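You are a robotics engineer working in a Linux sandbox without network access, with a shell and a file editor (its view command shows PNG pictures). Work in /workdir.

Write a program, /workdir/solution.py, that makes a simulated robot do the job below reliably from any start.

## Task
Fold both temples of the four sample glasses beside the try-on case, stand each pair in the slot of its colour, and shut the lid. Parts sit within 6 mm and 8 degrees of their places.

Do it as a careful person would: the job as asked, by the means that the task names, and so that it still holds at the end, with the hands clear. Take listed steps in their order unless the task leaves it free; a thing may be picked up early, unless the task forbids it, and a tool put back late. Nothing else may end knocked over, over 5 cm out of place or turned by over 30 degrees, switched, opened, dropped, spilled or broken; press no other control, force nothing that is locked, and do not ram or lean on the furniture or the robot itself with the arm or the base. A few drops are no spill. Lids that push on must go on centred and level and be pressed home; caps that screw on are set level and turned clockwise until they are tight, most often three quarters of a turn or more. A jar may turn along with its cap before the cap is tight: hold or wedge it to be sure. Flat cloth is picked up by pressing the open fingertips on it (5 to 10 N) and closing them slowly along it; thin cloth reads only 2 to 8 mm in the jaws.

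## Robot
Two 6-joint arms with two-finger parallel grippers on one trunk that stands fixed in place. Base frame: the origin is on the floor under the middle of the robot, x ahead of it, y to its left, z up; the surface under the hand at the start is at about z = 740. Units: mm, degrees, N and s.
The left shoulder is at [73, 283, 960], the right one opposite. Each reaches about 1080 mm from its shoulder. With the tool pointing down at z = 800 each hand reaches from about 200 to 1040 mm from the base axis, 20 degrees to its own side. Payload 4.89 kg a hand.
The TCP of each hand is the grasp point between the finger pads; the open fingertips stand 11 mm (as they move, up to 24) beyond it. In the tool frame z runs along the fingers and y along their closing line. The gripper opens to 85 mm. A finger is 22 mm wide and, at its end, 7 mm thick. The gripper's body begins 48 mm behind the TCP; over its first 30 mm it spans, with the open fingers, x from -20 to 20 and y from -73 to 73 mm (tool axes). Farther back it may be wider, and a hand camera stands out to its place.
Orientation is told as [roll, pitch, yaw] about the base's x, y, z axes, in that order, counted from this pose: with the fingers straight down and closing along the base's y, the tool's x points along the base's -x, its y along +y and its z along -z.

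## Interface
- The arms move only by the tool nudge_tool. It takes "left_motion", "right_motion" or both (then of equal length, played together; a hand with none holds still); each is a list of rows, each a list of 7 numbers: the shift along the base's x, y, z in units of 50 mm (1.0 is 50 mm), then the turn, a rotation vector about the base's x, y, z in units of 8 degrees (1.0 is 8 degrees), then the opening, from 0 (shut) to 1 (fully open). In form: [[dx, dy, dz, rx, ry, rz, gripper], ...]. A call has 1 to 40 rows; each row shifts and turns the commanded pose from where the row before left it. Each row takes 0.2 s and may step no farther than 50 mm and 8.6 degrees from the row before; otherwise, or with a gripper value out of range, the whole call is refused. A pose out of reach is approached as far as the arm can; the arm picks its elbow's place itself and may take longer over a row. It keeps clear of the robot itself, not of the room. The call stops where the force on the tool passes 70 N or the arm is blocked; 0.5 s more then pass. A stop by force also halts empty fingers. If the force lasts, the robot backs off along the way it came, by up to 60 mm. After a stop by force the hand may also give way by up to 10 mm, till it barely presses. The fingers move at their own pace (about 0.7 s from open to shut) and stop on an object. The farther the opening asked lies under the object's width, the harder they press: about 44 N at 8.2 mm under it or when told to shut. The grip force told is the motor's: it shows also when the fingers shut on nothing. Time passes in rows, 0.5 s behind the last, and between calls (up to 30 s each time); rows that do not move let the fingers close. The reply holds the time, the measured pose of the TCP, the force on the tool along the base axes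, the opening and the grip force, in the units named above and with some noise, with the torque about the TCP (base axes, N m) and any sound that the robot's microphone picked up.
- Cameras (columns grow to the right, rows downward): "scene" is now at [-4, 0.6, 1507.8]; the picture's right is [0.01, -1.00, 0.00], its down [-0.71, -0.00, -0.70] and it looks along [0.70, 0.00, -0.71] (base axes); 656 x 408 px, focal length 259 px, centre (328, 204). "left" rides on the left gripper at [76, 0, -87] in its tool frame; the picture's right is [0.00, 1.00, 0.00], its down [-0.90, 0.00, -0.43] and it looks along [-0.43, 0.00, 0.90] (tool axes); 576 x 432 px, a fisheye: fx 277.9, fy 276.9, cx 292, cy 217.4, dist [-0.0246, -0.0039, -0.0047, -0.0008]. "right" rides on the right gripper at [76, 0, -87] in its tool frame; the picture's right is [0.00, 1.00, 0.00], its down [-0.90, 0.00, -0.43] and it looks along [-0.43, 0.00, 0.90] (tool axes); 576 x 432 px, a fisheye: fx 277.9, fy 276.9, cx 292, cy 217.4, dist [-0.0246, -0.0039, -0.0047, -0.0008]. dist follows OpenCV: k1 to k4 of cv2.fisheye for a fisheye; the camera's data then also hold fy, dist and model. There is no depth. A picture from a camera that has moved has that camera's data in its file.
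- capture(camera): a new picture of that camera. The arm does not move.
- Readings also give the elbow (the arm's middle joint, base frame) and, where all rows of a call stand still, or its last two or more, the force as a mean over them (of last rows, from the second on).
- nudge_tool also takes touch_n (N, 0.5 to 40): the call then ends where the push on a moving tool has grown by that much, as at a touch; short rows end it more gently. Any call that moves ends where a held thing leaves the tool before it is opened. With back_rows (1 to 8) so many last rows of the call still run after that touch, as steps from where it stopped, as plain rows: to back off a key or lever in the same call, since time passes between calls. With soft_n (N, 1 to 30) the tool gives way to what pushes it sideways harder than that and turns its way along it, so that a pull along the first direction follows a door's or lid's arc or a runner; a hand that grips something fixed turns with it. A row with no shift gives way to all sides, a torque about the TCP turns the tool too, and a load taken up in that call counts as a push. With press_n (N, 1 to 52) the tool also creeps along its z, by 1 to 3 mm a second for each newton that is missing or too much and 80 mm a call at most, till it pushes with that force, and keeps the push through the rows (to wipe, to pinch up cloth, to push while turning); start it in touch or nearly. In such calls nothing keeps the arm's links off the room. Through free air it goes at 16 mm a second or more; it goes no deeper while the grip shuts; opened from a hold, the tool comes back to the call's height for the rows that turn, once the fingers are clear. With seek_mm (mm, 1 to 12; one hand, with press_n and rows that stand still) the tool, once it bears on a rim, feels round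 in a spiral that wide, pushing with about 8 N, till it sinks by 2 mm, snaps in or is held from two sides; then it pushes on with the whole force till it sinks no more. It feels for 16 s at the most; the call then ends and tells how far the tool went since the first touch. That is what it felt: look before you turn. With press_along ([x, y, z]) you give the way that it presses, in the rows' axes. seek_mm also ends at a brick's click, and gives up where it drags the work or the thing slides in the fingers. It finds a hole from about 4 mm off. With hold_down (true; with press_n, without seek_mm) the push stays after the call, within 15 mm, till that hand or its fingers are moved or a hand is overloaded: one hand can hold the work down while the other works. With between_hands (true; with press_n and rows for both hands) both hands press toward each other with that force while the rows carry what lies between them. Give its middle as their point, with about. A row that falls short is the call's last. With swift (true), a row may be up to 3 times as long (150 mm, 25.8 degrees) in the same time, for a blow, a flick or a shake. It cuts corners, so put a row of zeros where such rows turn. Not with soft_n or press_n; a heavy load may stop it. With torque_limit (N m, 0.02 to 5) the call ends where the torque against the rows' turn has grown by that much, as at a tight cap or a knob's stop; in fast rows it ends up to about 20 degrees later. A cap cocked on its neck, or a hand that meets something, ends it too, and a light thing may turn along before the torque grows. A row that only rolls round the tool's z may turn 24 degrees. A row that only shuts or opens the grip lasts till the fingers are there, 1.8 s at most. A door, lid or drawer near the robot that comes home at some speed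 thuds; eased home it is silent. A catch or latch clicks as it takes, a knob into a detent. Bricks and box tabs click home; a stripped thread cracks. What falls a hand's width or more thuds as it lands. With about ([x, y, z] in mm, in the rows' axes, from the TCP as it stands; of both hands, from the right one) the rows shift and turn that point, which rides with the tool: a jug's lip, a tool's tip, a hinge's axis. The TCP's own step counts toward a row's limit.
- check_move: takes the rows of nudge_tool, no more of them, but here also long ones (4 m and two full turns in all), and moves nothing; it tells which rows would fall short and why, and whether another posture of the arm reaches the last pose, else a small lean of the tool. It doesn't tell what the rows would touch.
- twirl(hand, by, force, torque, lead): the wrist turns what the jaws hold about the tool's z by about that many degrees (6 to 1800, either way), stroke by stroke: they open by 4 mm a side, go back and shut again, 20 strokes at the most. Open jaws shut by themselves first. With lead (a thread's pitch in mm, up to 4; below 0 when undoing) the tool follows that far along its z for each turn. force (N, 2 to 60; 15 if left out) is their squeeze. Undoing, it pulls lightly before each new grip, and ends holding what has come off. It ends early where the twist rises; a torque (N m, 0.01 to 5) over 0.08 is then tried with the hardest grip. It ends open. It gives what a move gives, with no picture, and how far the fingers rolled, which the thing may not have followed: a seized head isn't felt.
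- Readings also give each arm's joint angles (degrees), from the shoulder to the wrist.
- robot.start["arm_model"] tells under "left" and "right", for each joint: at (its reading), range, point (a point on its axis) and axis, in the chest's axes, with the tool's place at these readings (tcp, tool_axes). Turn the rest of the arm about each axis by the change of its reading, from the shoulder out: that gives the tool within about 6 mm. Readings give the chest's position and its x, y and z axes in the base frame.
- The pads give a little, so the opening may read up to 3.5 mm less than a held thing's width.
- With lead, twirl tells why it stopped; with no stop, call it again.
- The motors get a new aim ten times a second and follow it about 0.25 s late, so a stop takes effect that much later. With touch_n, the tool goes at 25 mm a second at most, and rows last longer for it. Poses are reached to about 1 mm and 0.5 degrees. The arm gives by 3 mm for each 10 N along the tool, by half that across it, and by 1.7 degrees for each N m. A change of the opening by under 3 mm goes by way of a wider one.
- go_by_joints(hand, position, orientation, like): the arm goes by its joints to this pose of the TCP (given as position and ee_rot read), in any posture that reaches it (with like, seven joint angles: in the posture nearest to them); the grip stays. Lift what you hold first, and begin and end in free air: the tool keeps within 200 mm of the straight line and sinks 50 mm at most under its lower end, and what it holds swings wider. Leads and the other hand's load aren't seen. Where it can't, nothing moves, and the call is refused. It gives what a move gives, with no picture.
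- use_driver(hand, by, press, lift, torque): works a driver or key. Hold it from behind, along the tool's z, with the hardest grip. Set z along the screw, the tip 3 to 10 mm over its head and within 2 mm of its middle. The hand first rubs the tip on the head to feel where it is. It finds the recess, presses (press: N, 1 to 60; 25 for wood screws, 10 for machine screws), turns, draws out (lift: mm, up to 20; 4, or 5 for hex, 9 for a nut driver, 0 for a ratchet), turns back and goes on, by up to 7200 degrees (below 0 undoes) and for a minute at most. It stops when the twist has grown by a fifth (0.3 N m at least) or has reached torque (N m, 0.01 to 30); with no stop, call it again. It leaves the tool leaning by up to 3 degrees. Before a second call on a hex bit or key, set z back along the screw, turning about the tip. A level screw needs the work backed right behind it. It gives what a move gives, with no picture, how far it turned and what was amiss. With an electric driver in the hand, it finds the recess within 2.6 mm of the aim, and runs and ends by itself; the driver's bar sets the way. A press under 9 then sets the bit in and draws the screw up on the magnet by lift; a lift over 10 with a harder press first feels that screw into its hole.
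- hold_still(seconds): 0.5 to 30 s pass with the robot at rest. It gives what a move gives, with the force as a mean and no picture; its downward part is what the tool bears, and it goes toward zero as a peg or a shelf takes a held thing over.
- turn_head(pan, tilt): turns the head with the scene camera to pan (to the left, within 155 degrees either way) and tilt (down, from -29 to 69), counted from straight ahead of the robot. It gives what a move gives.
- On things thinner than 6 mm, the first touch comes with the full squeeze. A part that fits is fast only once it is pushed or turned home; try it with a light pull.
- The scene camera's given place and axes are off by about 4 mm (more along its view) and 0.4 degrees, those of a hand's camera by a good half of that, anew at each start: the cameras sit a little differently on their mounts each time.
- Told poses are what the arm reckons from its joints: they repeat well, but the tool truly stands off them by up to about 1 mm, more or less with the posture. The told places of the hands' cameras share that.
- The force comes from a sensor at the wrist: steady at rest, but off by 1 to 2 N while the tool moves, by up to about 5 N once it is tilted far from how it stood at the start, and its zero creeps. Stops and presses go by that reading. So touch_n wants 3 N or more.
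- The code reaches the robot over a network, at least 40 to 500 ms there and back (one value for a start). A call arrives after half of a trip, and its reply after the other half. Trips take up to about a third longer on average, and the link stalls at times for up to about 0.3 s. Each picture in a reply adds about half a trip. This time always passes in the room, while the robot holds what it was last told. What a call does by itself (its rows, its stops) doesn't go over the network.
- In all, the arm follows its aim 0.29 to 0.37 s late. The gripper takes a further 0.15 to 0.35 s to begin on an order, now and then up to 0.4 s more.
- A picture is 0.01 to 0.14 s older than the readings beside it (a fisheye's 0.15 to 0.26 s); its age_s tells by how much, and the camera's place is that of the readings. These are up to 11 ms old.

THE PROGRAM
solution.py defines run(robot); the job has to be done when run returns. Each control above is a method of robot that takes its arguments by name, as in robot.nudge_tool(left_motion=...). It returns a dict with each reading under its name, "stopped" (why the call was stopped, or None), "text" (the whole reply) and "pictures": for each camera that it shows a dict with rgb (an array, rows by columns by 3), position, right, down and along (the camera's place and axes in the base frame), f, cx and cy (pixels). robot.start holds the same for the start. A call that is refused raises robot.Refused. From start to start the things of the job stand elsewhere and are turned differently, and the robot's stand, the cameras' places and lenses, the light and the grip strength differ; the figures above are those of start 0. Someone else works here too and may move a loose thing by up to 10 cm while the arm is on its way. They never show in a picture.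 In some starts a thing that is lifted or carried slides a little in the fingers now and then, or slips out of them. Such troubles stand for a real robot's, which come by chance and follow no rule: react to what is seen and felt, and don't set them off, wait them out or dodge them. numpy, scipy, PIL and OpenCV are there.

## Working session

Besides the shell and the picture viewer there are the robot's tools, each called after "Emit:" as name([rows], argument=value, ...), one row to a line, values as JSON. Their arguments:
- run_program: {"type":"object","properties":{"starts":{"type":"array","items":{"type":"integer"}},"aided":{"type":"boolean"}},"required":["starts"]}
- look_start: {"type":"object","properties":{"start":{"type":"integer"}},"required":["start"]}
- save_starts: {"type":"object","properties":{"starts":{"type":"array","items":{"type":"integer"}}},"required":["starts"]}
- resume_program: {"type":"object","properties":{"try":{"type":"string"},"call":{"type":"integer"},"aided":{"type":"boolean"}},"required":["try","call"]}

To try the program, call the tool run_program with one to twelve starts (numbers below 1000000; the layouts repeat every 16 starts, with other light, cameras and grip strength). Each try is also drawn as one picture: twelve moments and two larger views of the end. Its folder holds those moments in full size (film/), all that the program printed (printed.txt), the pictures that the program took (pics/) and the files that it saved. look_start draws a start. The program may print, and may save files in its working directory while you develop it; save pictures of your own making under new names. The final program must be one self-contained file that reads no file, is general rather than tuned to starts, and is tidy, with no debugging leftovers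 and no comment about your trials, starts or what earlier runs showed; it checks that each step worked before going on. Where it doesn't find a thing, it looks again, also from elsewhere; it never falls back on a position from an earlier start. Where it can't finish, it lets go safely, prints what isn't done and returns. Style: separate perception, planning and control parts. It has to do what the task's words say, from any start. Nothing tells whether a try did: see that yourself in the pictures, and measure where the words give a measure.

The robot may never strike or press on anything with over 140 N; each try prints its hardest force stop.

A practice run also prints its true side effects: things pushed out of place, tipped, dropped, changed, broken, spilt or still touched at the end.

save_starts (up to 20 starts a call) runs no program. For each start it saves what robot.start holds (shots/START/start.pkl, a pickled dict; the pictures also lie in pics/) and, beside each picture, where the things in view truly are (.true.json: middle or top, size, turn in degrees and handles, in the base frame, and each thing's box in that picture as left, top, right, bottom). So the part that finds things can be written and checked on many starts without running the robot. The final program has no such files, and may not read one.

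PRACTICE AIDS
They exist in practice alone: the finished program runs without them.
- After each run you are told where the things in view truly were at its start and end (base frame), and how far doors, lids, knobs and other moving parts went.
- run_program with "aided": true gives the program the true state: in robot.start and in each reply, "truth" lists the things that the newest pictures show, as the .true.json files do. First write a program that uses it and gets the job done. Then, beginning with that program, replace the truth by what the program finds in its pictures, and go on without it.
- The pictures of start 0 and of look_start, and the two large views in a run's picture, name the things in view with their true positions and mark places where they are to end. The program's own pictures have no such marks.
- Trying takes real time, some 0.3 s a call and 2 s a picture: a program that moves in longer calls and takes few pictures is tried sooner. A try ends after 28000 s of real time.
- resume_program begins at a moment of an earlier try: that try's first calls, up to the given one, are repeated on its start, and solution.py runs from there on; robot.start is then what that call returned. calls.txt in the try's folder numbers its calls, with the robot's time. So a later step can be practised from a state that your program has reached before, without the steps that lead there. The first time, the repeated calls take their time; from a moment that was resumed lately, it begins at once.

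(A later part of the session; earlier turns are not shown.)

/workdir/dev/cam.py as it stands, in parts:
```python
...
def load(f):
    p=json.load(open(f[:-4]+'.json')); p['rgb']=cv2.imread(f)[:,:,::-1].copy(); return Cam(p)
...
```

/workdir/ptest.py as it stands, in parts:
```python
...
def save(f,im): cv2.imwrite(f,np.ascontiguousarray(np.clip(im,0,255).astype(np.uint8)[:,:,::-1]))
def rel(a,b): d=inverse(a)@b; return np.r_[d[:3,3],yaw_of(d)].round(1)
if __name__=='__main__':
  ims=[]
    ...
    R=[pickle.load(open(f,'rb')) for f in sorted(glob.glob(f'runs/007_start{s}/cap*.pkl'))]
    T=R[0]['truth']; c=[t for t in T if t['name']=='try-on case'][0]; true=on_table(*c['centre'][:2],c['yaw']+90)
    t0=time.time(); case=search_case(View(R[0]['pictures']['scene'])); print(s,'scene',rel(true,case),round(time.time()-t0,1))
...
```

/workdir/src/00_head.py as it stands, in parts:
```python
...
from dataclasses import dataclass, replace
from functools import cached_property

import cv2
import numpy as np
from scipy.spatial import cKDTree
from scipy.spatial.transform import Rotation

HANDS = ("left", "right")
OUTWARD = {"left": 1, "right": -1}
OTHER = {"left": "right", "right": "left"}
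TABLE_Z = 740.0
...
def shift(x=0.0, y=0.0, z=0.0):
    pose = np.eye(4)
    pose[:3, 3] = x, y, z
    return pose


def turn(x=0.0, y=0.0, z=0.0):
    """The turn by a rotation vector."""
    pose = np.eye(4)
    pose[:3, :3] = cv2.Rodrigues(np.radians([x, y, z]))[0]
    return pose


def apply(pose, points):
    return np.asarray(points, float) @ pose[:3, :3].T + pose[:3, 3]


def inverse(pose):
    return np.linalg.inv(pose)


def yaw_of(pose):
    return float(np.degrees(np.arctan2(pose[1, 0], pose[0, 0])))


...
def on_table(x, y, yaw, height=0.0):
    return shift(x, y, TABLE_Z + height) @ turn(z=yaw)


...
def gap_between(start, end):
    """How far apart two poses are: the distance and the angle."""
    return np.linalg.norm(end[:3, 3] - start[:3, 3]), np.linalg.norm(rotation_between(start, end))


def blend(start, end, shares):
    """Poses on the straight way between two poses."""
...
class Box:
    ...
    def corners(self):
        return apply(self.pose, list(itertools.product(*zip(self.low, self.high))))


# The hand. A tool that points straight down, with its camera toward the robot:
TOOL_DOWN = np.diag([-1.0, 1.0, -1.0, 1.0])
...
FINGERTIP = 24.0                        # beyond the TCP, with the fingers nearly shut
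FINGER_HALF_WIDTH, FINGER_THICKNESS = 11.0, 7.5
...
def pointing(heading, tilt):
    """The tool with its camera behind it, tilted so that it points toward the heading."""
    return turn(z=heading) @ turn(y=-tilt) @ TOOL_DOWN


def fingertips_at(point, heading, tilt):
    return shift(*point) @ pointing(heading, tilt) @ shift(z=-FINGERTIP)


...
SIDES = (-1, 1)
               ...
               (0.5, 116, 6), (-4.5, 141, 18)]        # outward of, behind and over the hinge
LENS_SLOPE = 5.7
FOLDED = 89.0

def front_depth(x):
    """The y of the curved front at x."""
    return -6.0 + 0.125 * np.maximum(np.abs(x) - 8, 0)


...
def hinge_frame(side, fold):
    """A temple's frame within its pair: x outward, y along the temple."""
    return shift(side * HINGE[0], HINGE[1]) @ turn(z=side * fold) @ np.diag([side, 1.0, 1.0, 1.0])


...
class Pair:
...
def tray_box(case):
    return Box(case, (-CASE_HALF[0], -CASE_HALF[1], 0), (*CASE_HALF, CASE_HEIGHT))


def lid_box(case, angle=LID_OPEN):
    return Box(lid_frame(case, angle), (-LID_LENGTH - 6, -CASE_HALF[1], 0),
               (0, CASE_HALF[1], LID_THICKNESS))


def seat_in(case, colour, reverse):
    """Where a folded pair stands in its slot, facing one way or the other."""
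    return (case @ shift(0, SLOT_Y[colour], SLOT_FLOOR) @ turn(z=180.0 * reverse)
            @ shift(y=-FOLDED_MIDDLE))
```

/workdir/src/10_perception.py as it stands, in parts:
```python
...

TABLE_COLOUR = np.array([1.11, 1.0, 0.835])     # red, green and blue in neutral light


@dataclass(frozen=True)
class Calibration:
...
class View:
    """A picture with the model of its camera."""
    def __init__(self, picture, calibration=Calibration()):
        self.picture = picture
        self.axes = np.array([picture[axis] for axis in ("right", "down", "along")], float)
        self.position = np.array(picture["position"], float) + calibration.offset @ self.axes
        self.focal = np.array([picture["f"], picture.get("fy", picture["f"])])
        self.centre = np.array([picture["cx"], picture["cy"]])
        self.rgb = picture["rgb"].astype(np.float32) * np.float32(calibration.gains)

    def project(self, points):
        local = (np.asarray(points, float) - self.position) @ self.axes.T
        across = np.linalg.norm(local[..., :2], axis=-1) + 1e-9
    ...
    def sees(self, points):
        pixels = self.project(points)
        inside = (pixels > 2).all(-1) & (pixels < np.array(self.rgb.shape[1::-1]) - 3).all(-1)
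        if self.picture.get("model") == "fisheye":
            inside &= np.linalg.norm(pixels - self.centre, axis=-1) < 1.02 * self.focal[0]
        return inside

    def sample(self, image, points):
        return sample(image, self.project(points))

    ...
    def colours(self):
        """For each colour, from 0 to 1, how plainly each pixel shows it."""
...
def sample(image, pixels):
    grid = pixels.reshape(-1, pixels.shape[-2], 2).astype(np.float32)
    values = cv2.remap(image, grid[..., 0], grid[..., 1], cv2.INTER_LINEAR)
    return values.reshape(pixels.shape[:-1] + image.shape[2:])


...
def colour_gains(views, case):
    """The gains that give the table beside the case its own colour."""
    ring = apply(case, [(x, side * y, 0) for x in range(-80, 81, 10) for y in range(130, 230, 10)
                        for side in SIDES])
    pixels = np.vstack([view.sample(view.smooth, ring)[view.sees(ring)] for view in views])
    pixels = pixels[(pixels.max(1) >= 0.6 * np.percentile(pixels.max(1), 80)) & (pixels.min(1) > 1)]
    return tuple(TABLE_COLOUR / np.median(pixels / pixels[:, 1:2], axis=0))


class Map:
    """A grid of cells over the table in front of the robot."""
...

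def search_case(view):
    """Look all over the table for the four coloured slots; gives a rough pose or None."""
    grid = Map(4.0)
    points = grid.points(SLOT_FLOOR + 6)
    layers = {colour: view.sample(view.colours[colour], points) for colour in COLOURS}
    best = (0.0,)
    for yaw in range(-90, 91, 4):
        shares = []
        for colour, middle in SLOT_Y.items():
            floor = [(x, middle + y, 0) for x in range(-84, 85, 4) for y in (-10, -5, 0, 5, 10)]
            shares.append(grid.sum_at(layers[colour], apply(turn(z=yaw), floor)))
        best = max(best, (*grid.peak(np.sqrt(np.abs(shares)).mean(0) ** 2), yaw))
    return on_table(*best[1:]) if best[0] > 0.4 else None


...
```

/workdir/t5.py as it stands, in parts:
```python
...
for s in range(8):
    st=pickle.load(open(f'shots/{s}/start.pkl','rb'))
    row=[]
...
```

```bash
cd /workdir
cat > src/20_planning.py <<'E'


# ======================================================================================
# Planning
# ======================================================================================

ARM_BASE = np.array([60.0, 420.0, 960.0])       # of the left arm; the right one mirrors it
UPPER_ARM, FOREARM, LONGEST_SPAN = 424.0, 392.0, 800.0
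WRIST_BEHIND_TCP, WRIST_LENGTH, WRIST_OFFSET, LARGEST_ROLL = 242.0, 100.0, 134.0, 165.0
PARKED = {hand: shift(450, OUTWARD[hand] * 430, 1030) @ TOOL_DOWN for hand in HANDS}

GRIP_OPENING, RELEASE_OPENING = 28.0, 18.0
APPROACH_HEIGHT, LIFT_HEIGHT, SLOT_APPROACH_HEIGHT = 70.0, 22.0, 45.0
PUSH_TILT, PUSH_RADIUS, PUSH_RISE = 30.0, 70.0, 38.0
TRAVEL_MARGIN, WORK_MARGIN = 14.0, 4.0


def raised(pose, height):
    return shift(z=height) @ pose


def hand_balls(opening):
    """Balls (x, y, z, radius) that cover the hand, in the tool's frame."""
    gap = opening / 2
    balls = [(78, 0, -97, 24), (55, 0, -114, 21), (-48, 0, -90, 22), (-48, 0, -112, 22)]
    balls += [(0, 0, z, 44) for z in (-100, -130, -160, -200)]
    for side in SIDES:
        balls += [(x, side * (gap + 3.75), 18, 6.5) for x in (-5.5, 5.5)]
        balls += [(x, side * (gap + 6), z, 8) for x in (-4.5, 4.5) for z in (9, -2)]
        balls += [(0, side * y, z, 16) for y, z in np.linspace((gap + 19, -22), (gap / 6 + 50, -70), 4)]
        balls += [(0, side * (gap + 6), -14, 15), (0, side * 14, -55, 24)]
    return np.array(balls, float)


class Limb:
    """An arm with its hand and the pair that this holds (given in the tool's frame)."""

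    def __init__(self, hand, opening=0.0, load=None):
        self.hand, self.load = hand, load
        self.tool_balls = hand_balls(opening)
        if load:
            points = load.points(14.0)
            self.tool_balls = np.vstack([self.tool_balls, np.c_[points, np.full(len(points), 4.5)]])

    def posture(self, tools):
        """For each tool pose: the ends of the arm's links, and the reach to spare."""
        outward, up = OUTWARD[self.hand], np.array([0.0, 0.0, 1.0])
        base = ARM_BASE * (1, outward, 1)
        wrist = tools[:, :3, 3] - WRIST_BEHIND_TCP * tools[:, :3, 2]
        x, y, _ = (wrist - base).T
        swing = np.arctan2(y, x) + outward * np.arcsin(np.minimum(WRIST_OFFSET / np.hypot(x, y), 1))
        ahead = np.c_[np.cos(swing), np.sin(swing), np.zeros(len(swing))]
        left = np.cross(up, ahead)
        link = np.cross(tools[:, :3, 2], left)
        link /= np.linalg.norm(link, axis=1, keepdims=True)
        joint = wrist - WRIST_LENGTH * link
        far, high = ((joint - base) * ahead).sum(1), joint[:, 2] - base[2]
        span = np.hypot(far, high)
        lift = np.arctan2(high, far) + np.arccos(
            np.clip((span ** 2 + UPPER_ARM ** 2 - FOREARM ** 2) / (2 * span * UPPER_ARM), -1, 1))
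        elbow = base + UPPER_ARM * (np.cos(lift)[:, None] * ahead + np.sin(lift)[:, None] * up)
        inward = -outward * WRIST_OFFSET * left
        links = [(base + inward, elbow + inward, 66, 6), (elbow, joint - inward, 54, 7),
                 (joint - inward, joint, 54, 3), (joint - 25 * link, wrist, 54, 3),
                 (wrist - 25 * tools[:, :3, 2], wrist, 54, 2)]
        roll = np.degrees(np.arccos(np.clip(-(tools[:, :3, 0] * link).sum(1), -1, 1)))
        return links, np.minimum(LONGEST_SPAN - span, LARGEST_ROLL - roll)

    def reaches(self, tools):
        return self.posture(tools)[1] > 0

    def balls(self, tools):
        """For each tool pose, the balls that cover the limb."""
        centres = [self.tool_balls[:, :3] @ tools[:, :3, :3].transpose(0, 2, 1) + tools[:, None, :3, 3]]
        radii = list(self.tool_balls[:, 3])
        for start, end, radius, count in self.posture(tools)[0]:
            centres.append(np.linspace(start, end, count, axis=1))
            radii += [radius] * count
        centres = np.concatenate(centres, axis=1)
        return np.dstack([centres, np.broadcast_to(radii, centres.shape[:2])])


class Obstacles:
    """Boxes and, where one is given, a limb that stands still with its tool at a pose."""

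    def __init__(self, boxes, limb=None, tool=None):
        self.axes = np.hstack([box.pose[:3, :3] for box in boxes]).astype(np.float32)
        self.middles = np.float32([box.corners().mean(0) @ box.pose[:3, :3] for box in boxes])
        self.halves = np.float32([np.subtract(box.high, box.low) / 2 for box in boxes])
        self.balls = limb.balls(tool[None])[0] if limb else None

    def distance(self, points):
        flat = points.reshape(-1, 3).astype(np.float32)
        beyond = np.abs((flat @ self.axes).reshape(len(flat), -1, 3) - self.middles) - self.halves
        x, y, z = np.moveaxis(beyond, 2, 0)
        outside = np.sqrt(np.maximum(x, 0) ** 2 + np.maximum(y, 0) ** 2 + np.maximum(z, 0) ** 2)
        distance = (outside + np.minimum(np.maximum(np.maximum(x, y), z), 0)).min(1)
        if self.balls is not None:
            distance = np.minimum(distance, (cdist(flat, self.balls[:, :3]) - self.balls[:, 3]).min(1))
        return distance.reshape(points.shape[:-1])

    def clearance(self, limb, tools):
        """For each tool pose, the limb's least distance; far below 0 where it is out of reach."""
        tools = np.asarray(tools)
        balls = limb.balls(tools)
        clearance = (self.distance(balls[..., :3]) - balls[..., 3]).min(1)
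        return np.where(limb.reaches(tools), clearance, -1000.0)


@dataclass
class World:
    """What is known of the table, the case and the pairs that stand free or in their slots."""
    table: Table
    case: np.ndarray
    pairs: dict

    def room(self):
        """The table, the wall behind it, and the low and the tall things on either side."""
        front, back, right, left = self.table
        base = shift(z=TABLE_Z)
        boxes = [Box(base, (front, -2000, -700), (back, 2000, 0)), Box(base, (back, -2000, 0), (2000, 2000, 2000))]
        for low, high in ((-2000, right), (left, 2000)):
            boxes += [Box(base, (front, low, 0), (back, high, 65)), Box(base, (back - 210, low, 0), (back, high, 270))]
        return boxes

    def boxes(self, without=None):
        return (self.room() + [tray_box(self.case), lid_box(self.case)]
                + [box for pair in self.pairs.values() if pair.colour != without for box in pair.boxes()])


def find_route(limb, start, goal, obstacles):
    """Tool poses that lead from start to goal clear of the obstacles, or None."""
    ends = np.array([start, goal])
    clear_at_ends = obstacles.clearance(limb, ends)
    if clear_at_ends[1] < -2:
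        return None

    def is_clear(tools):
        away = cdist(tools[:, :3, 3], ends[:, :3, 3])
        needed = np.minimum((clear_at_ends - 1 + 0.12 * away).min(1), TRAVEL_MARGIN)
        return obstacles.clearance(limb, tools) >= needed

    def is_way_clear(first, second):
        distance, angle = gap_between(first, second)
        return is_clear(blend(first, second, np.linspace(0, 1, int(distance / 12 + angle / 5) + 2))).all()

    if is_way_clear(start, goal):
        return [goal]
    stops = stops_between(start, goal)
    stops = np.concatenate([ends, stops[is_clear(stops)]])
    turns = Rotation.from_matrix(stops[:, :3, :3]).as_quat()
    lengths = (cdist(stops[:, :3, 3], stops[:, :3, 3])
               + 2.5 * np.degrees(np.arccos(np.clip(np.abs(turns @ turns.T), 0, 1))))
    toll = np.maximum(stops[:, 2, 3] - ends[:, 2, 3].max(), 0) / (80 if limb.load else 2000)
    costs = lengths * (1 + toll[:, None] + toll) + 30
    queue, before = [(0.0, 0.0, 0, 0)], {}
    for _ in range(6000):
        if not queue:
            break
        _, cost, stop, previous = heapq.heappop(queue)
        if stop in before or stop != 0 and not is_way_clear(stops[previous], stops[stop]):
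            continue
        before[stop] = previous
        if stop == 1:
            route = [1]
            while before[route[0]] != 0:
                route.insert(0, before[route[0]])
            return list(stops[route])
        for following in set(range(len(stops))) - set(before):
            total = cost + costs[stop, following]
            heapq.heappush(queue, (total + lengths[following, 1], total, following, stop))
    return None


def stops_between(start, goal):
    """Poses at which a route may turn: over its two ends, and scattered between them."""
    random = np.random.default_rng(0)
    stops = [raised(pose, height) for pose in (start, goal) for height in (20, 40, 70, 110, 170, 250)]
    stops += [pose @ shift(z=-depth) for pose in (start, goal) for depth in (40, 100)]
    level = max(start[2, 3], goal[2, 3])
    for pose in blend(start, goal, random.uniform(0, 1, 110)):
        x, y = pose[:2, 3] + random.normal(0, 70, 2)
        height = level + random.exponential(60)
        swing = random.choice([0, 0, 180, -yaw_of(pose @ TOOL_DOWN)])
        stops.append(shift(x, y, height) @ turn(z=swing) @ shift(*-pose[:3, 3]) @ pose)
    return np.array(stops)


@dataclass(frozen=True)
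class Grip:
    """A grip from above on the top of a rim."""
    facing: int         # the way along the front in which the hand points
    lens: int           # the side of the rim
    tilt: float

    def tool(self):
        """The tool's pose within the pair. The fingertips end above the walls of a slot."""
        x, slope = 36.0 * self.lens, np.radians(self.tilt)
        depth = (11.5 - FINGER_HALF_WIDTH * abs(np.sin(slope))) / np.cos(slope)
        heading = (0 if self.facing > 0 else 180) + self.lens * LENS_SLOPE
        return fingertips_at((x, front_depth(x) + 0.7, 34.5), heading, self.tilt) @ shift(z=depth)

    def cost(self):
        return 12 * abs(self.tilt - 20) + 250 * (self.lens == self.facing)

    def seat(self, case, colour):
        """The pair's place in its slot, with the hand pointing toward the lid."""
        return seat_in(case, colour, reverse=self.facing < 0)


GRIPS = [Grip(facing, lens, tilt) for facing in SIDES for lens in SIDES for tilt in (20, 30, 10, 0, -15)]


@dataclass(frozen=True)
class Push:
    """How the shut fingers of the free hand push the temples; poses are within the pair."""
    heading: float

    def against(self, side, fold, gap=0.0):
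        """The fingers lie against the outside of a temple that is folded so far."""
        hinge, tool = hinge_frame(side, fold), pointing(self.heading, PUSH_TILT)
        along, across, _ = np.abs(hinge[:3, 0] @ turn(z=self.heading)[:3, :3])
        bulk = FINGER_HALF_WIDTH / np.cos(np.radians(PUSH_TILT)) * along + FINGER_THICKNESS * across
        contact = apply(hinge, (TEMPLE_OUTSIDE + bulk + gap, PUSH_RADIUS, 4.0))
        return shift(*contact) @ tool @ shift(z=12.0 - FINGERTIP)

    def stroke(self, side, start, end):
        """Down beside a temple and round its hinge."""
        beside = self.against(side, start, gap=10.0)
        folds = np.linspace(start, end, int(abs(end - start) / 6) + 2)
        return [raised(beside, PUSH_RISE), beside] + [self.against(side, fold) for fold in folds]

    def retreat(self, side):
        away = self.against(side, FOLDED, gap=14.0)
        return [away, raised(away, PUSH_RISE)]

    def lookout(self):
        return fingertips_at((0, 10, 15), self.heading, PUSH_TILT) @ shift(z=-115)

    def key_poses(self):
        poses = [self.lookout()]
        for side in SIDES:
            poses += self.stroke(side, 0, 0)[:2] + [self.against(side, fold) for fold in (25, 50, 75)]
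        return np.array(poses + self.retreat(1))


@dataclass(frozen=True)
class Plan:
    colour: str
    holder: str
    grip: Grip
    station: np.ndarray         # the pair's pose while it is folded
    push: Push
    cost: float


def can_pick(world, pair, hand, grip):
    """Whether this hand can take the pair so, and later reach its slot."""
    other = OTHER[hand]
    obstacles = Obstacles(world.boxes(without=pair.colour), Limb(other), PARKED[other])
    way = [raised(pair.pose @ grip.tool(), height) for height in np.linspace(0, APPROACH_HEIGHT, 5)]
    seated = grip.seat(world.case, pair.colour) @ grip.tool()
    return (obstacles.clearance(Limb(hand, GRIP_OPENING), way).min() > WORK_MARGIN
            and Obstacles([lid_box(world.case)]).clearance(Limb(hand), [seated]).min() > TRAVEL_MARGIN)


def stations_for(world, colour):
    """Poses in which an open pair hangs just over the bare table, or higher over the case."""
    front, back, right, left = world.table
    xs, ys = np.arange(front + 20, back, 25), np.arange(right + 20, left, 25)
    x, y, yaw = (values.ravel() for values in np.meshgrid(xs, ys, np.arange(-180, 180, 15)))
    poses = np.tile(shift(z=TABLE_Z), (len(x), 1, 1))
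    poses[:, :3, :3] = Rotation.from_euler("z", yaw[:, None], degrees=True).as_matrix()
    poses[:, 0, 3], poses[:, 1, 3] = x, y
    outline = np.array([(x, y, 15, 1) for x in (-72, -25, 25, 72) for y in (-5, 45, 95, 145)])
    points = (outline @ poses.transpose(0, 2, 1))[..., :3]
    on_it = (points[..., 0].min(1) > front + 15) & (points[..., 0].max(1) < back - 60)
    poses, points = poses[on_it], points[on_it]
    free = Obstacles(world.boxes(without=colour)[1:]).distance(points).min(1)
    low, high = shift(z=LIFT_HEIGHT) @ poses[free > 22], shift(z=62) @ poses[free > -15]
    return np.concatenate([low, high]), np.r_[np.zeros(len(low)), np.where(free[free > -15] > 22, 250, 700)]


def plan_folding(world, pair, hand, grip, stations):
    """The cheapest place and way of pushing for this grip; gives a Plan or None."""
    stations, costs = stations
    holder, pusher = Limb(hand, 8.0, replace(pair, pose=inverse(grip.tool()))), Limb(OTHER[hand])
    tools = stations @ grip.tool()
    for end in (pair.pose @ grip.tool(), grip.seat(world.case, pair.colour) @ grip.tool()):
        cosines = (np.einsum("nij,ij->n", tools[:, :3, :3], end[:3, :3]) - 1) / 2
        costs = (costs + 0.6 * np.linalg.norm(tools[:, :3, 3] - end[:3, 3], axis=1)
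                 + 0.5 * np.degrees(np.arccos(np.clip(cosines, -1, 1))))
    options = []
    for angle, toll in ((50, 0), (35, 40), (65, 40), (20, 120), (85, 160)):
        push = Push(180 + angle if grip.facing > 0 else -angle)
        poses = push.key_poses()
        hands_apart = cdist(*[np.vstack([apply(tool, hand_balls(opening)[:, :3]) for tool in group])
                              for group, opening in (([grip.tool()], 8.0), (poses, 0.0))])
        radii = hand_balls(0.0)[:, 3]
        if (hands_apart - radii[:, None] - np.tile(radii, len(poses))).min() < WORK_MARGIN:
            continue
        within = np.flatnonzero(holder.reaches(tools))
        for pose in poses:
            within = within[pusher.reaches(stations[within] @ pose)]
        options += [(costs[i] + toll, i, push, poses) for i in within]
    options.sort(key=lambda option: option[0])
    boxes = world.boxes(without=pair.colour)
    room, best = Obstacles(boxes), None
    for cost, i, push, poses in options[:4000]:
        if best and cost > best.cost:
            break
        if room.clearance(pusher, stations[i] @ poses[[2, 7]]).min() < WORK_MARGIN:
            continue
        clearance = min(room.clearance(holder, tools[i:i + 1]).min(),
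                        Obstacles(boxes, Limb(hand, 8.0), tools[i]).clearance(pusher, stations[i] @ poses).min())
        cost += 25 * max(9 - clearance, 0)
        if clearance > WORK_MARGIN and (not best or cost < best.cost):
            best = Plan(pair.colour, hand, grip, stations[i], push, cost)
    return best


def plan_pair(world, pair):
    """Choose the hand, the grip and the place for folding a pair; gives a Plan or None."""
    stations = stations_for(world, pair.colour)
    choices = [(grip.cost() + 0.5 * abs(yaw_of(pair.pose @ grip.tool() @ TOOL_DOWN))
                + 0.3 * abs(pair.pose[1, 3] - OUTWARD[hand] * ARM_BASE[1]), hand, grip)
               for hand in HANDS for grip in GRIPS if can_pick(world, pair, hand, grip)]
    best = None
    for cost, hand, grip in sorted(choices, key=lambda choice: choice[0]):
        if best and cost + 300 > best.cost:
            break
        plan = plan_folding(world, pair, hand, grip, stations)
        if plan and (not best or plan.cost + cost < best.cost):
            best = replace(plan, cost=plan.cost + cost)
    return best
E
python3 - <<'E'
import re
p='/workdir/src/00_head.py'; s=open(p).read()
s=s.replace("from scipy.spatial import cKDTree\n","from scipy.spatial import cKDTree\nfrom scipy.spatial.distance import cdist\n")
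s=s.replace("from functools import cached_property\n","from functools import cached_property\nfrom typing import NamedTuple\n")
s=s.replace("LENS_SLOPE = 5.7\n","TEMPLE_OUTSIDE = 7.0                    # its outer face halfway along, outward of the hinge\nLENS_SLOPE = 5.7\n")
s=s.replace('''# The hand. A tool''','''class Table(NamedTuple):
    """The edges of the bare part of the table."""
    front: float
    back: float
    right: float
    left: float


# The hand. A tool''')
open(p,'w').write(s)
p='/workdir/src/10_perception.py'; s=open(p).read()
s=s.replace('''def search_case(view):''','''def measure_table(views, case):
    """Find how far the bare table goes on around the case."""
    grid = Map(5.0)
    points = grid.points(0.0)
    bare = np.max([view.sample(view.bare_table, points) * view.sees(points) for view in views], axis=0)
    x, y = case[:2, 3]

    def stretch(places, shares, middle, sure):
        blocked = places[(shares < 0.4) & (np.abs(places - middle) > sure)]
        return blocked[blocked < middle].max(initial=places[0]), blocked[blocked > middle].min(initial=places[-1])

    beside = (np.abs(grid.ys - y) > 130) & (np.abs(grid.ys - y) < 320)
    front, back = stretch(grid.xs, bare[:, beside].mean(1), x, 120)
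    right, left = stretch(grid.ys, bare[(grid.xs > front + 20) & (grid.xs < back - 220)].mean(0), y, 300)
    return Table(front, back, right, left)


def search_case(view):''')
open(p,'w').write(s)
E
cat > t6.py <<'E'
from ptest import *
for s in (0,2,3,4,5,6,7,8):
    R=[pickle.load(open(f,'rb')) for f in sorted(glob.glob(f'runs/007_start{s}/cap*.pkl'))]
    sv=View(R[0]['pictures']['scene']); case=search_case(sv)
    V=[]
    for h,k in(('left',1),('right',5)):
        P=[R[i]['pictures'][h] for i in range(k,k+2)]
        cal=Calibration((0,0,0),colour_gains([View(p) for p in P],case)); V+=[View(p,cal) for p in P]
    sv=View(R[0]['pictures']['scene'],Calibration((0,0,0),colour_gains([sv],case)))
    print(s,case[:2,3],np.array(measure_table([sv],case)),np.array(measure_table(V,case)),np.array(measure_table(V+[sv],case)))
E
python3 t6.py
```

```text
0 [794.  66.] [ 530. 1110. -335.  455.] [ 545. 1105. -345.  450.] [ 530. 1110. -345.  455.]
2 [ 762. -142.] [ 525. 1095. -485.  300.] [ 545. 1100. -495.  295.] [ 525. 1100. -495.  300.]
3 [830. -18.] [ 580. 1170. -435.  355.] [ 595. 1150. -440.  355.] [ 580. 1170. -440.  355.]
4 [614. -70.] [ 435. 1010. -435.  355.] [ 445. 1010. -450.  350.] [ 435. 1015. -450.  355.]
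5 [674. -38.] [ 430. 1015. -395.  400.] [ 480.  810. -390.  405.] [ 430. 1015. -400.  405.]
6 [698.  34.] [ 485. 1070. -395.  400.] [ 495. 1055. -395.  400.] [ 485. 1070. -400.  400.]
7 [702.  -6.] [ 485. 1075. -385.  410.] [ 495. 1065. -405.  400.] [ 485. 1075. -405.  410.]
8 [666.  54.] [ 430.  995. -340.  445.] [ 445. 1010. -345.  460.] [ 430. 1010. -345.  460.]
```

```bash
cd /workdir && cat > t6.py <<'E'
from ptest import *
ims=[]
for s in (5,):
    R=[pickle.load(open(f,'rb')) for f in sorted(glob.glob(f'runs/007_start{s}/cap*.pkl'))]
    sv=View(R[0]['pictures']['scene']); case=search_case(sv)
    for h,k in(('left',1),('right',5)):
        P=[R[i]['pictures'][h] for i in range(k,k+2)]
        g=colour_gains([View(p) for p in P],case); print(g)
        cal=Calibration((0,0,0),g); V=[View(p,cal) for p in P]
        ims.append(np.hstack([P[0]['rgb'],P[1]['rgb'],np.dstack([V[0].bare_table*255,V[0].colours['yellow']*255,V[0].colours['teal']*255])]))
        for q in ([600,h=='left' and 300 or -330,740],[900,h=='left' and 300 or -330,740]): print(V[0].sample(P[0]['rgb'].astype(np.float32),np.array([q])))
save('pics/a.png',cv2.resize(np.vstack(ims),None,fx=.75,fy=.75))
E
python3 t6.py
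```

```text
(np.float64(1.0930923073112304), np.float64(1.0), np.float64(0.987143531090989))
[[247.93652 221.21973 182.12598]]
[[241.59375 213.96094 173.96094]]
(np.float64(1.0106197182181385), np.float64(1.0), np.float64(0.995858699138537))
[[186.85547 171.64648 143.65625]]
[[190.47656 173.47656 143.82812]]
```

View /workdir/pics/a.png

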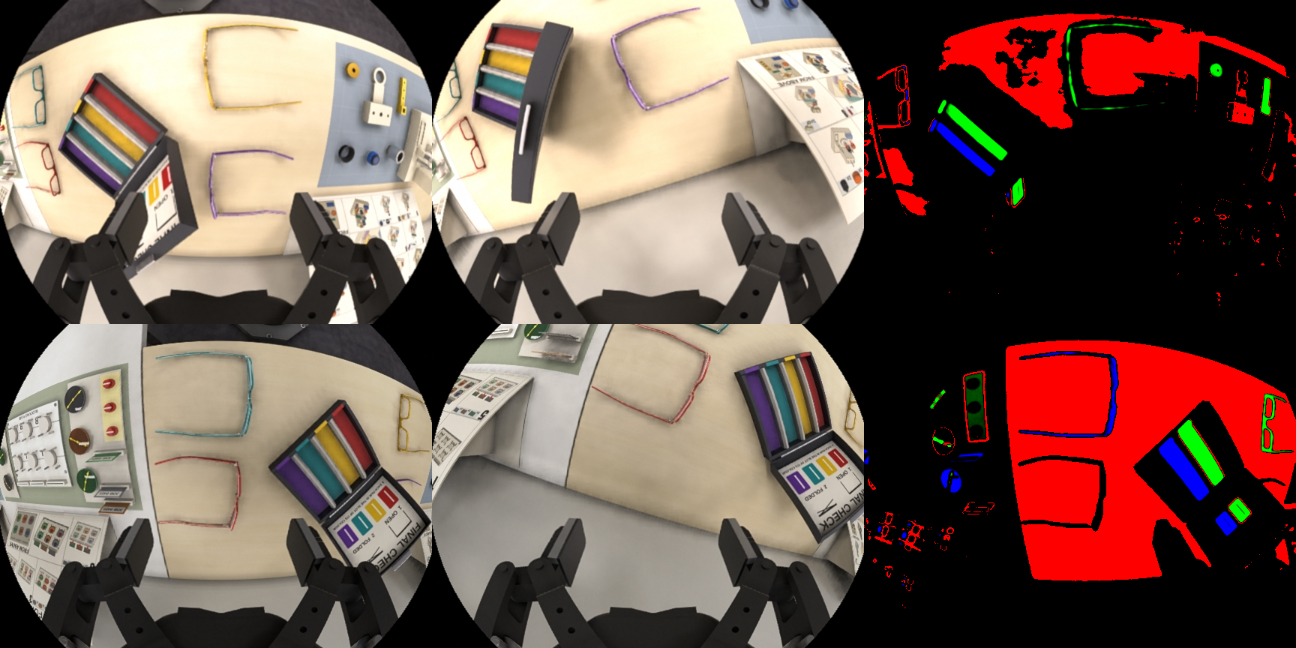

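```bash
cd /workdir && python3 - <<'E'
p='/workdir/src/10_perception.py'; s=open(p).read()
s=s.replace('''        self.rgb = picture["rgb"].astype(np.float32) * np.float32(calibration.gains)
''','''        self.rgb = picture["rgb"].astype(np.float32) * np.float32(calibration.gains)
        red, green = self.rgb[..., 0], self.rgb[..., 1]
        np.maximum(red, TABLE_COLOUR[0] * green, out=red, where=picture["rgb"][..., 0] > BURNT_OUT)
''')
s=s.replace('''in neutral light
''','''in neutral light
BURNT_OUT = 247
''')
s=s.replace('''    pixels = pixels[(pixels.max(1) >= 0.6 * np.percentile(pixels.max(1), 80)) & (pixels.min(1) > 1)]
    return tuple(TABLE_COLOUR / np.median(pixels / pixels[:, 1:2], axis=0))''','''    level = pixels.max(1)
    pixels = pixels[(level >= 0.6 * np.percentile(level, 80)) & (level < BURNT_OUT - 4) & (pixels.min(1) > 1)]
    if len(pixels) < 10:
        return Calibration.gains
    return tuple(TABLE_COLOUR / np.median(pixels / pixels[:, 1:2], axis=0))''')
s=s.replace("for x in range(-80, 81, 10) for y in range(130, 230, 10)\n                        for side in SIDES])","for x in range(-80, 161, 8) for y in range(120, 240, 8)\n                        for side in SIDES])")
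open(p,'w').write(s)
E
python3 t6.py; cat > t7.py <<'E'
from ptest import *
for s in (0,2,3,4,5,6,7,8):
    R=[pickle.load(open(f,'rb')) for f in sorted(glob.glob(f'runs/007_start{s}/cap*.pkl'))]
    sv=View(R[0]['pictures']['scene']); case=search_case(sv)
    V=[]
    for h,k in(('left',1),('right',5)):
        P=[R[i]['pictures'][h] for i in range(k,k+2)]
        cal=Calibration((0,0,0),colour_gains([View(p) for p in P],case)); V+=[View(p,cal) for p in P]
    print(s,case[:2,3],np.array(measure_table(V,case)))
E
python3 t7.py; python3 ptest.py | cut -c1-150 | grep -A3 -B1 yellow | grep -E "yellow"
```

```text
(np.float64(0.9742003047307126), np.float64(1.0), np.float64(1.0114462327550604))
[[247.93652 221.21973 182.12598]]
[[241.59375 213.96094 173.96094]]
(np.float64(1.0093444410828616), np.float64(1.0), np.float64(0.9974251846136944))
[[186.85547 171.64648 143.65625]]
[[190.47656 173.47656 143.82812]]
0 [794.  66.] [ 545. 1105. -345.  450.]
2 [ 762. -142.] [ 545. 1100. -495.  295.]
3 [830. -18.] [ 595. 1150. -440.  355.]
4 [614. -70.] [ 445. 1010. -450.  350.]
5 [674. -38.] [ 440. 1010. -400.  405.]
6 [698.  34.] [ 495. 1055. -395.  400.]
7 [702.  -6.] [ 495. 1065. -405.  400.]
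8 [666.  54.] [ 445. 1010. -345.  460.]
      yellow [-1.  -2.   0.   0.4] [ 0.4 -0.2] [0.97 1.78] 2.2s close [ 0.5 -1.1  0.  -0.4] [-0.4 -0.3] [0.9 1. ]
      yellow [-1.1 -1.   0.  -0.3] [-0.1  0.2] [0.83 1.75] 2.2s close [ 0.2 -1.4 -0.  -0.5] [-0.  -0.3] [0.87 1.  ]
      yellow [-1.1 -0.3  0.  -0.3] [-0.  -0.2] [0.97 1.83] 2.2s close [ 0.5 -0.7  0.  -1.2] [-0.6 -0.6] [0.91 1.  ]
      yellow [-0.4 -1.5  0.  -0.1] [ 0.2 -0.3] [0.95 1.22] 2.1s close [ 1.8 -1.   0.  -0.4] [-0.  -1.5] [0.92 1.  ]
      yellow [ 1.6 -2.1 -0.  -0.1] [-0.1 -0.1] [0.94 1.  ] 2.5s close [ 2.3 -1.6  0.  -0.8] [-0.7 -1.3] [0.91 0.96]
      yellow [-0.2 -2.  -0.   0.9] [ 0.7 -1.1] [0.92 1.57] 2.2s close [ 1.2 -1.1 -0.  -0.4] [ 0.1 -1. ] [0.92 1.  ]
      yellow [ 1.5 -2.   0.  -1. ] [-0.6  0.4] [0.95 1.59] 2.2s close [ 2.4 -1.4  0.  -0.8] [-0.5 -1.8] [0.91 0.99]
      yellow [ 0.2 -2.4 -0.  -0.1] [-0.6 -0.1] [0.95 1.  ] 2.4s close [ 2.8 -1.4  0.  -0.6] [-0.7 -0.9] [0.87 0.98]
```

```bash
cd /workdir && cat > plantest.py <<'E'
import sys,glob,pickle,time,json
src=''.join(open(f).read() for f in sorted(glob.glob('src/[012]*.py')))
exec(compile(src,'src','exec'))
def world_of(s):
    st=pickle.load(open(f'shots/{s}/start.pkl','rb')); T=json.load(open(f'shots/{s}/pics/000_scene.true.json'))['things']
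    c=[t for t in T if t['name']=='try-on case'][0]; case=on_table(*c['centre'][:2],c['yaw']+90)
    sv=View(st['pictures']['scene']); sv=View(st['pictures']['scene'],Calibration((0,0,0),colour_gains([sv],case)))
    t=measure_table([sv],case); front=round((t.front+15)/50)*50
    table=Table(front-5,front+555,max(t.right,case[1,3]-420),min(t.left,case[1,3]+440))
    G=[t for t in T if t['name']=='sample glasses']
    pairs={col:Pair(col,on_table(*g['centre'][:2],g['yaw'])) for col,g in zip(('red','yellow','teal','purple'),G)}
    return World(table,case,pairs)
def describe(p): return f"{p.colour:6} {p.holder:5} {p.grip.facing:+} {p.grip.lens:+} t{p.grip.tilt:3} st {p.station[:3,3].round()} yaw {yaw_of(p.station):5.0f} push {p.push.heading:4.0f} cost {p.cost:5.0f}"
if __name__=='__main__':
  for s in map(int,sys.argv[1:]):
    w=world_of(s); todo=list(COLOURS); print(s,np.array(w.table),w.case[:2,3],round(yaw_of(w.case)))
    while todo:
        t0=time.time(); plan=None
        for c in sorted(todo,key=lambda c:w.pairs[c].pose[0,3]):
            plan=plan_pair(w,w.pairs[c])
            if plan: break
            print('   no plan for',c)
        if not plan: break
        t1=time.time(); pair=w.pairs[plan.colour]; h=plan.holder; o=OTHER[h]; G=plan.grip.tool()
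        ob=Obstacles(w.boxes(),Limb(o),PARKED[o]); R=[]
        R.append(find_route(Limb(h,GRIP_OPENING),PARKED[h],raised(pair.pose@G,APPROACH_HEIGHT),ob))
        ob=Obstacles(w.boxes(plan.colour),Limb(o),PARKED[o])
        R.append(find_route(Limb(h,8,replace(pair,pose=inverse(G))),raised(pair.pose@G,LIFT_HEIGHT),plan.station@G,ob))
        R.append(find_route(Limb(o),PARKED[o],plan.station@plan.push.lookout(),Obstacles(w.boxes(plan.colour),Limb(h,8,replace(pair,pose=inverse(G))),plan.station@G)))
        seat=plan.grip.seat(w.case,plan.colour); f=Pair(plan.colour,inverse(G),(89,85))
        R.append(find_route(Limb(h,8,f),plan.station@G,raised(seat@G,SLOT_APPROACH_HEIGHT),ob))
        print('  ',describe(plan),f'{t1-t0:.1f}s routes',[None if r is None else (len(r),int(max(q[2,3] for q in r)-r[-1][2,3])) for r in R],f'{time.time()-t1:.1f}s')
        w.pairs[plan.colour]=replace(f,pose=seat); todo.remove(plan.colour)
E
python3 plantest.py 0 1 4 2>&1 | tail -30
```

```text
0 [ 545. 1105. -335.  455.] [791.  64.] 11
   no plan for teal
   no plan for yellow
   no plan for red
   no plan for purple
1 [ 495. 1055. -340.  450.] [680.  58.] 17
   no plan for yellow
   no plan for teal
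   no plan for red
   no plan for purple
4 [ 445. 1005. -435.  355.] [607. -76.] 2
   no plan for yellow
   no plan for teal
   no plan for purple
   no plan for red
```

```bash
cd /workdir && cat > t6.py <<'E'
from plantest import *
w=world_of(1); pair=w.pairs['yellow']
print([(h,g) for h in HANDS for g in GRIPS if can_pick(w,pair,h,g)][:4])
for g in (Grip(1,-1,20),Grip(1,-1,30),Grip(1,-1,10),Grip(1,1,20)):
  for angle in (20,35,50,65,85):
    push=Push(180+angle); poses=push.key_poses(); out=[]
    hb=hand_balls(8.); A=apply(g.tool(),hb[:,:3])
    for p in poses:
        pb=hand_balls(0.); D=cdist(A,apply(p,pb[:,:3]))-hb[:,3:]-pb[:,3]
        out.append(int(D.min()))
    print(g,angle,out)
L=Limb('left'); st=pickle.load(open('shots/0/start.pkl','rb'))
print([ (np.round(a,0),np.round(b,0)) for a,b,_,_ in L.posture((shift(*st['left_position'])@TOOL_DOWN)[None])[0]])
S=stations_for(w,'yellow'); print(len(S[0]),np.unique(S[1],return_counts=True))
E
python3 t6.py
```

```text
[('left', Grip(facing=-1, lens=-1, tilt=20)), ('left', Grip(facing=-1, lens=-1, tilt=30)), ('left', Grip(facing=-1, lens=-1, tilt=10)), ('left', Grip(facing=-1, lens=-1, tilt=0))]
Grip(facing=1, lens=-1, tilt=20) 20 [61, -23, -14, -4, 9, 21, 113, 117, 85, 59, 29, 22, 13]
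Grip(facing=1, lens=-1, tilt=20) 35 [61, -9, 0, -3, 9, 23, 114, 117, 86, 59, 30, 24, 16]
Grip(facing=1, lens=-1, tilt=20) 50 [59, 0, 7, -2, 8, 22, 113, 116, 87, 56, 31, 24, 17]
Grip(facing=1, lens=-1, tilt=20) 65 [56, 11, 8, -2, 6, 20, 110, 114, 86, 56, 29, 22, 17]
Grip(facing=1, lens=-1, tilt=20) 85 [40, 18, 8, -1, 4, 17, 95, 99, 75, 52, 24, 19, 5]
Grip(facing=1, lens=-1, tilt=30) 20 [79, -16, -10, 1, 22, 31, 125, 129, 96, 70, 40, 32, 22]
Grip(facing=1, lens=-1, tilt=30) 35 [77, -5, -3, 3, 23, 34, 126, 130, 97, 70, 42, 35, 24]
Grip(facing=1, lens=-1, tilt=30) 50 [73, 2, -1, 4, 21, 34, 124, 129, 98, 67, 42, 36, 25]
Grip(facing=1, lens=-1, tilt=30) 65 [68, 9, 0, 4, 19, 32, 123, 127, 97, 67, 41, 34, 25]
Grip(facing=1, lens=-1, tilt=30) 85 [53, 16, 0, 2, 16, 22, 106, 106, 81, 55, 25, 20, 10]
Grip(facing=1, lens=-1, tilt=10) 20 [43, -23, -15, -5, -3, 13, 98, 101, 72, 46, 19, 13, 6]
Grip(facing=1, lens=-1, tilt=10) 35 [45, -18, -1, -4, -2, 11, 98, 101, 73, 45, 20, 12, 10]
Grip(facing=1, lens=-1, tilt=10) 50 [46, -3, 13, -3, -3, 8, 98, 100, 74, 43, 18, 11, 12]
Grip(facing=1, lens=-1, tilt=10) 65 [44, 11, 20, -3, -3, 6, 96, 98, 74, 42, 16, 9, 11]
Grip(facing=1, lens=-1, tilt=10) 85 [27, 26, 20, 0, -4, 3, 84, 91, 68, 40, 13, 5, 2]
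Grip(facing=1, lens=1, tilt=20) 20 [4, 10, 5, -6, -15, -33, 58, 63, 34, 4, -26, -32, -23]
Grip(facing=1, lens=1, tilt=20) 35 [14, 8, 23, 2, -8, -34, 59, 64, 35, 4, -25, -33, -15]
Grip(facing=1, lens=1, tilt=20) 50 [10, 14, 29, 14, -5, -31, 59, 64, 35, 3, -26, -32, -9]
Grip(facing=1, lens=1, tilt=20) 65 [3, 26, 39, 24, 0, -29, 58, 63, 34, 4, -27, -31, -7]
Grip(facing=1, lens=1, tilt=20) 85 [-1, 46, 54, 30, 4, -27, 55, 61, 30, 3, -28, -31, -7]
[(array([[ 73., 287., 960.]]), array([[ 112.,  290., 1382.]])), (array([[  99.,  424., 1382.]]), array([[ 472.,  459., 1268.]])), (array([[ 472.,  459., 1268.]]), array([[ 485.,  326., 1268.]])), (array([[ 460.,  324., 1268.]]), array([[ 585.,  336., 1268.]])), (array([[ 585.,  336., 1293.]]), array([[ 585.,  336., 1268.]]))]
7489 (array([  0., 250., 700.]), array([ 207,  207, 7075]))
```

```bash
cd /workdir && python3 - <<'E'
p='/workdir/src/20_planning.py'; s=open(p).read()
s=s.replace("PUSH_TILT, PUSH_RADIUS, PUSH_RISE = 30.0, 70.0, 38.0","PUSH_TILT, PUSH_RISE = 30.0, 34.0")
s=s.replace("        contact = apply(hinge, (TEMPLE_OUTSIDE + bulk + gap, PUSH_RADIUS, 4.0))\n","        radius = np.interp(fold, (20, 75), (100, 70))       # far out while the holding hand is near\n        contact = apply(hinge, (TEMPLE_OUTSIDE + bulk + gap, radius, 4.0))\n")
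open(p,'w').write(s)
E
python3 t6.py | head -16 | tail -15; python3 plantest.py 0 1 4 2>&1 | tail -30
```

```text
Grip(facing=1, lens=-1, tilt=20) 20 [61, -3, 10, 22, 22, 21, 131, 134, 87, 52, 29, 22, 13]
Grip(facing=1, lens=-1, tilt=20) 35 [61, 12, 24, 23, 22, 23, 131, 135, 88, 51, 30, 24, 15]
Grip(facing=1, lens=-1, tilt=20) 50 [59, 27, 31, 24, 21, 22, 131, 134, 88, 49, 31, 24, 17]
Grip(facing=1, lens=-1, tilt=20) 65 [56, 40, 33, 25, 20, 20, 129, 132, 87, 49, 29, 22, 17]
Grip(facing=1, lens=-1, tilt=20) 85 [40, 41, 33, 25, 18, 17, 114, 119, 83, 47, 24, 19, 5]
Grip(facing=1, lens=-1, tilt=30) 20 [79, 5, 12, 28, 34, 31, 141, 145, 99, 64, 40, 32, 22]
Grip(facing=1, lens=-1, tilt=30) 35 [77, 17, 23, 29, 35, 34, 142, 146, 100, 63, 42, 35, 24]
Grip(facing=1, lens=-1, tilt=30) 50 [73, 30, 25, 30, 34, 34, 141, 145, 100, 61, 42, 36, 26]
Grip(facing=1, lens=-1, tilt=30) 65 [68, 38, 26, 31, 32, 32, 140, 144, 99, 61, 41, 34, 25]
Grip(facing=1, lens=-1, tilt=30) 85 [53, 38, 27, 29, 29, 22, 123, 126, 92, 57, 25, 20, 10]
Grip(facing=1, lens=-1, tilt=10) 20 [43, -6, 10, 19, 10, 13, 117, 120, 75, 39, 19, 13, 6]
Grip(facing=1, lens=-1, tilt=10) 35 [45, 8, 23, 21, 10, 11, 118, 121, 76, 38, 20, 12, 10]
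Grip(facing=1, lens=-1, tilt=10) 50 [46, 25, 39, 22, 10, 8, 118, 120, 76, 36, 18, 11, 11]
Grip(facing=1, lens=-1, tilt=10) 65 [44, 41, 41, 22, 9, 6, 116, 119, 75, 36, 16, 9, 11]
Grip(facing=1, lens=-1, tilt=10) 85 [27, 48, 42, 23, 8, 3, 105, 111, 71, 34, 13, 5, 4]
0 [ 545. 1105. -335.  455.] [791.  64.] 11
   teal   right +1 -1 t 20 st [ 740. -140.  762.] yaw    90 push  230 cost   377 0.3s routes [(1, 0), (1, 0), (1, 0), (2, 0)] 0.1s
   yellow left  +1 -1 t 20 st [715. 335. 762.] yaw   150 push  230 cost   401 0.2s routes [(1, 0), (2, 11), (2, 142), (2, 0)] 0.2s
   red    left  -1 +1 t 20 st [690. -90. 762.] yaw  -165 push  -50 cost   445 0.4s routes [(1, 0), (1, 0), (1, 0), (3, 12)] 0.2s
   purple left  +1 -1 t 20 st [765. 335. 762.] yaw   135 push  245 cost   476 0.4s routes [(1, 0), (1, 0), None, (3, 26)] 0.7s
1 [ 495. 1055. -340.  450.] [680.  58.] 17
   yellow left  +1 -1 t 20 st [565. 330. 762.] yaw  -135 push  230 cost   418 0.3s routes [(1, 0), (1, 0), (1, 0), (2, 0)] 0.1s
   teal   right -1 +1 t 20 st [ 540. -145.  762.] yaw  -105 push  -35 cost   362 0.2s routes [(1, 0), (1, 0), (1, 0), (2, 0)] 0.0s
   red    right -1 +1 t 20 st [ 740. -220.  762.] yaw    45 push  -50 cost   489 0.3s routes [(1, 0), (2, 16), None, (2, 23)] 1.3s
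   no plan for purple
4 [ 445. 1005. -435.  355.] [607. -76.] 2
   yellow left  +1 -1 t 20 st [515. 110. 762.] yaw   -45 push  215 cost   329 0.2s routes [(1, 0), (1, 0), (1, 0), (2, 0)] 0.1s
   teal   right +1 -1 t 20 st [ 640. -340.  762.] yaw    60 push  230 cost   431 0.3s routes [(1, 0), (3, 63), (1, 0), (2, 0)] 0.1s
   no plan for purple
   red    right +1 -1 t 10 st [640.  60. 762.] yaw     0 push  230 cost   611 0.4s routes [(1, 0), None, (1, 0), (2, 0)] 0.2s
   no plan for purple
```

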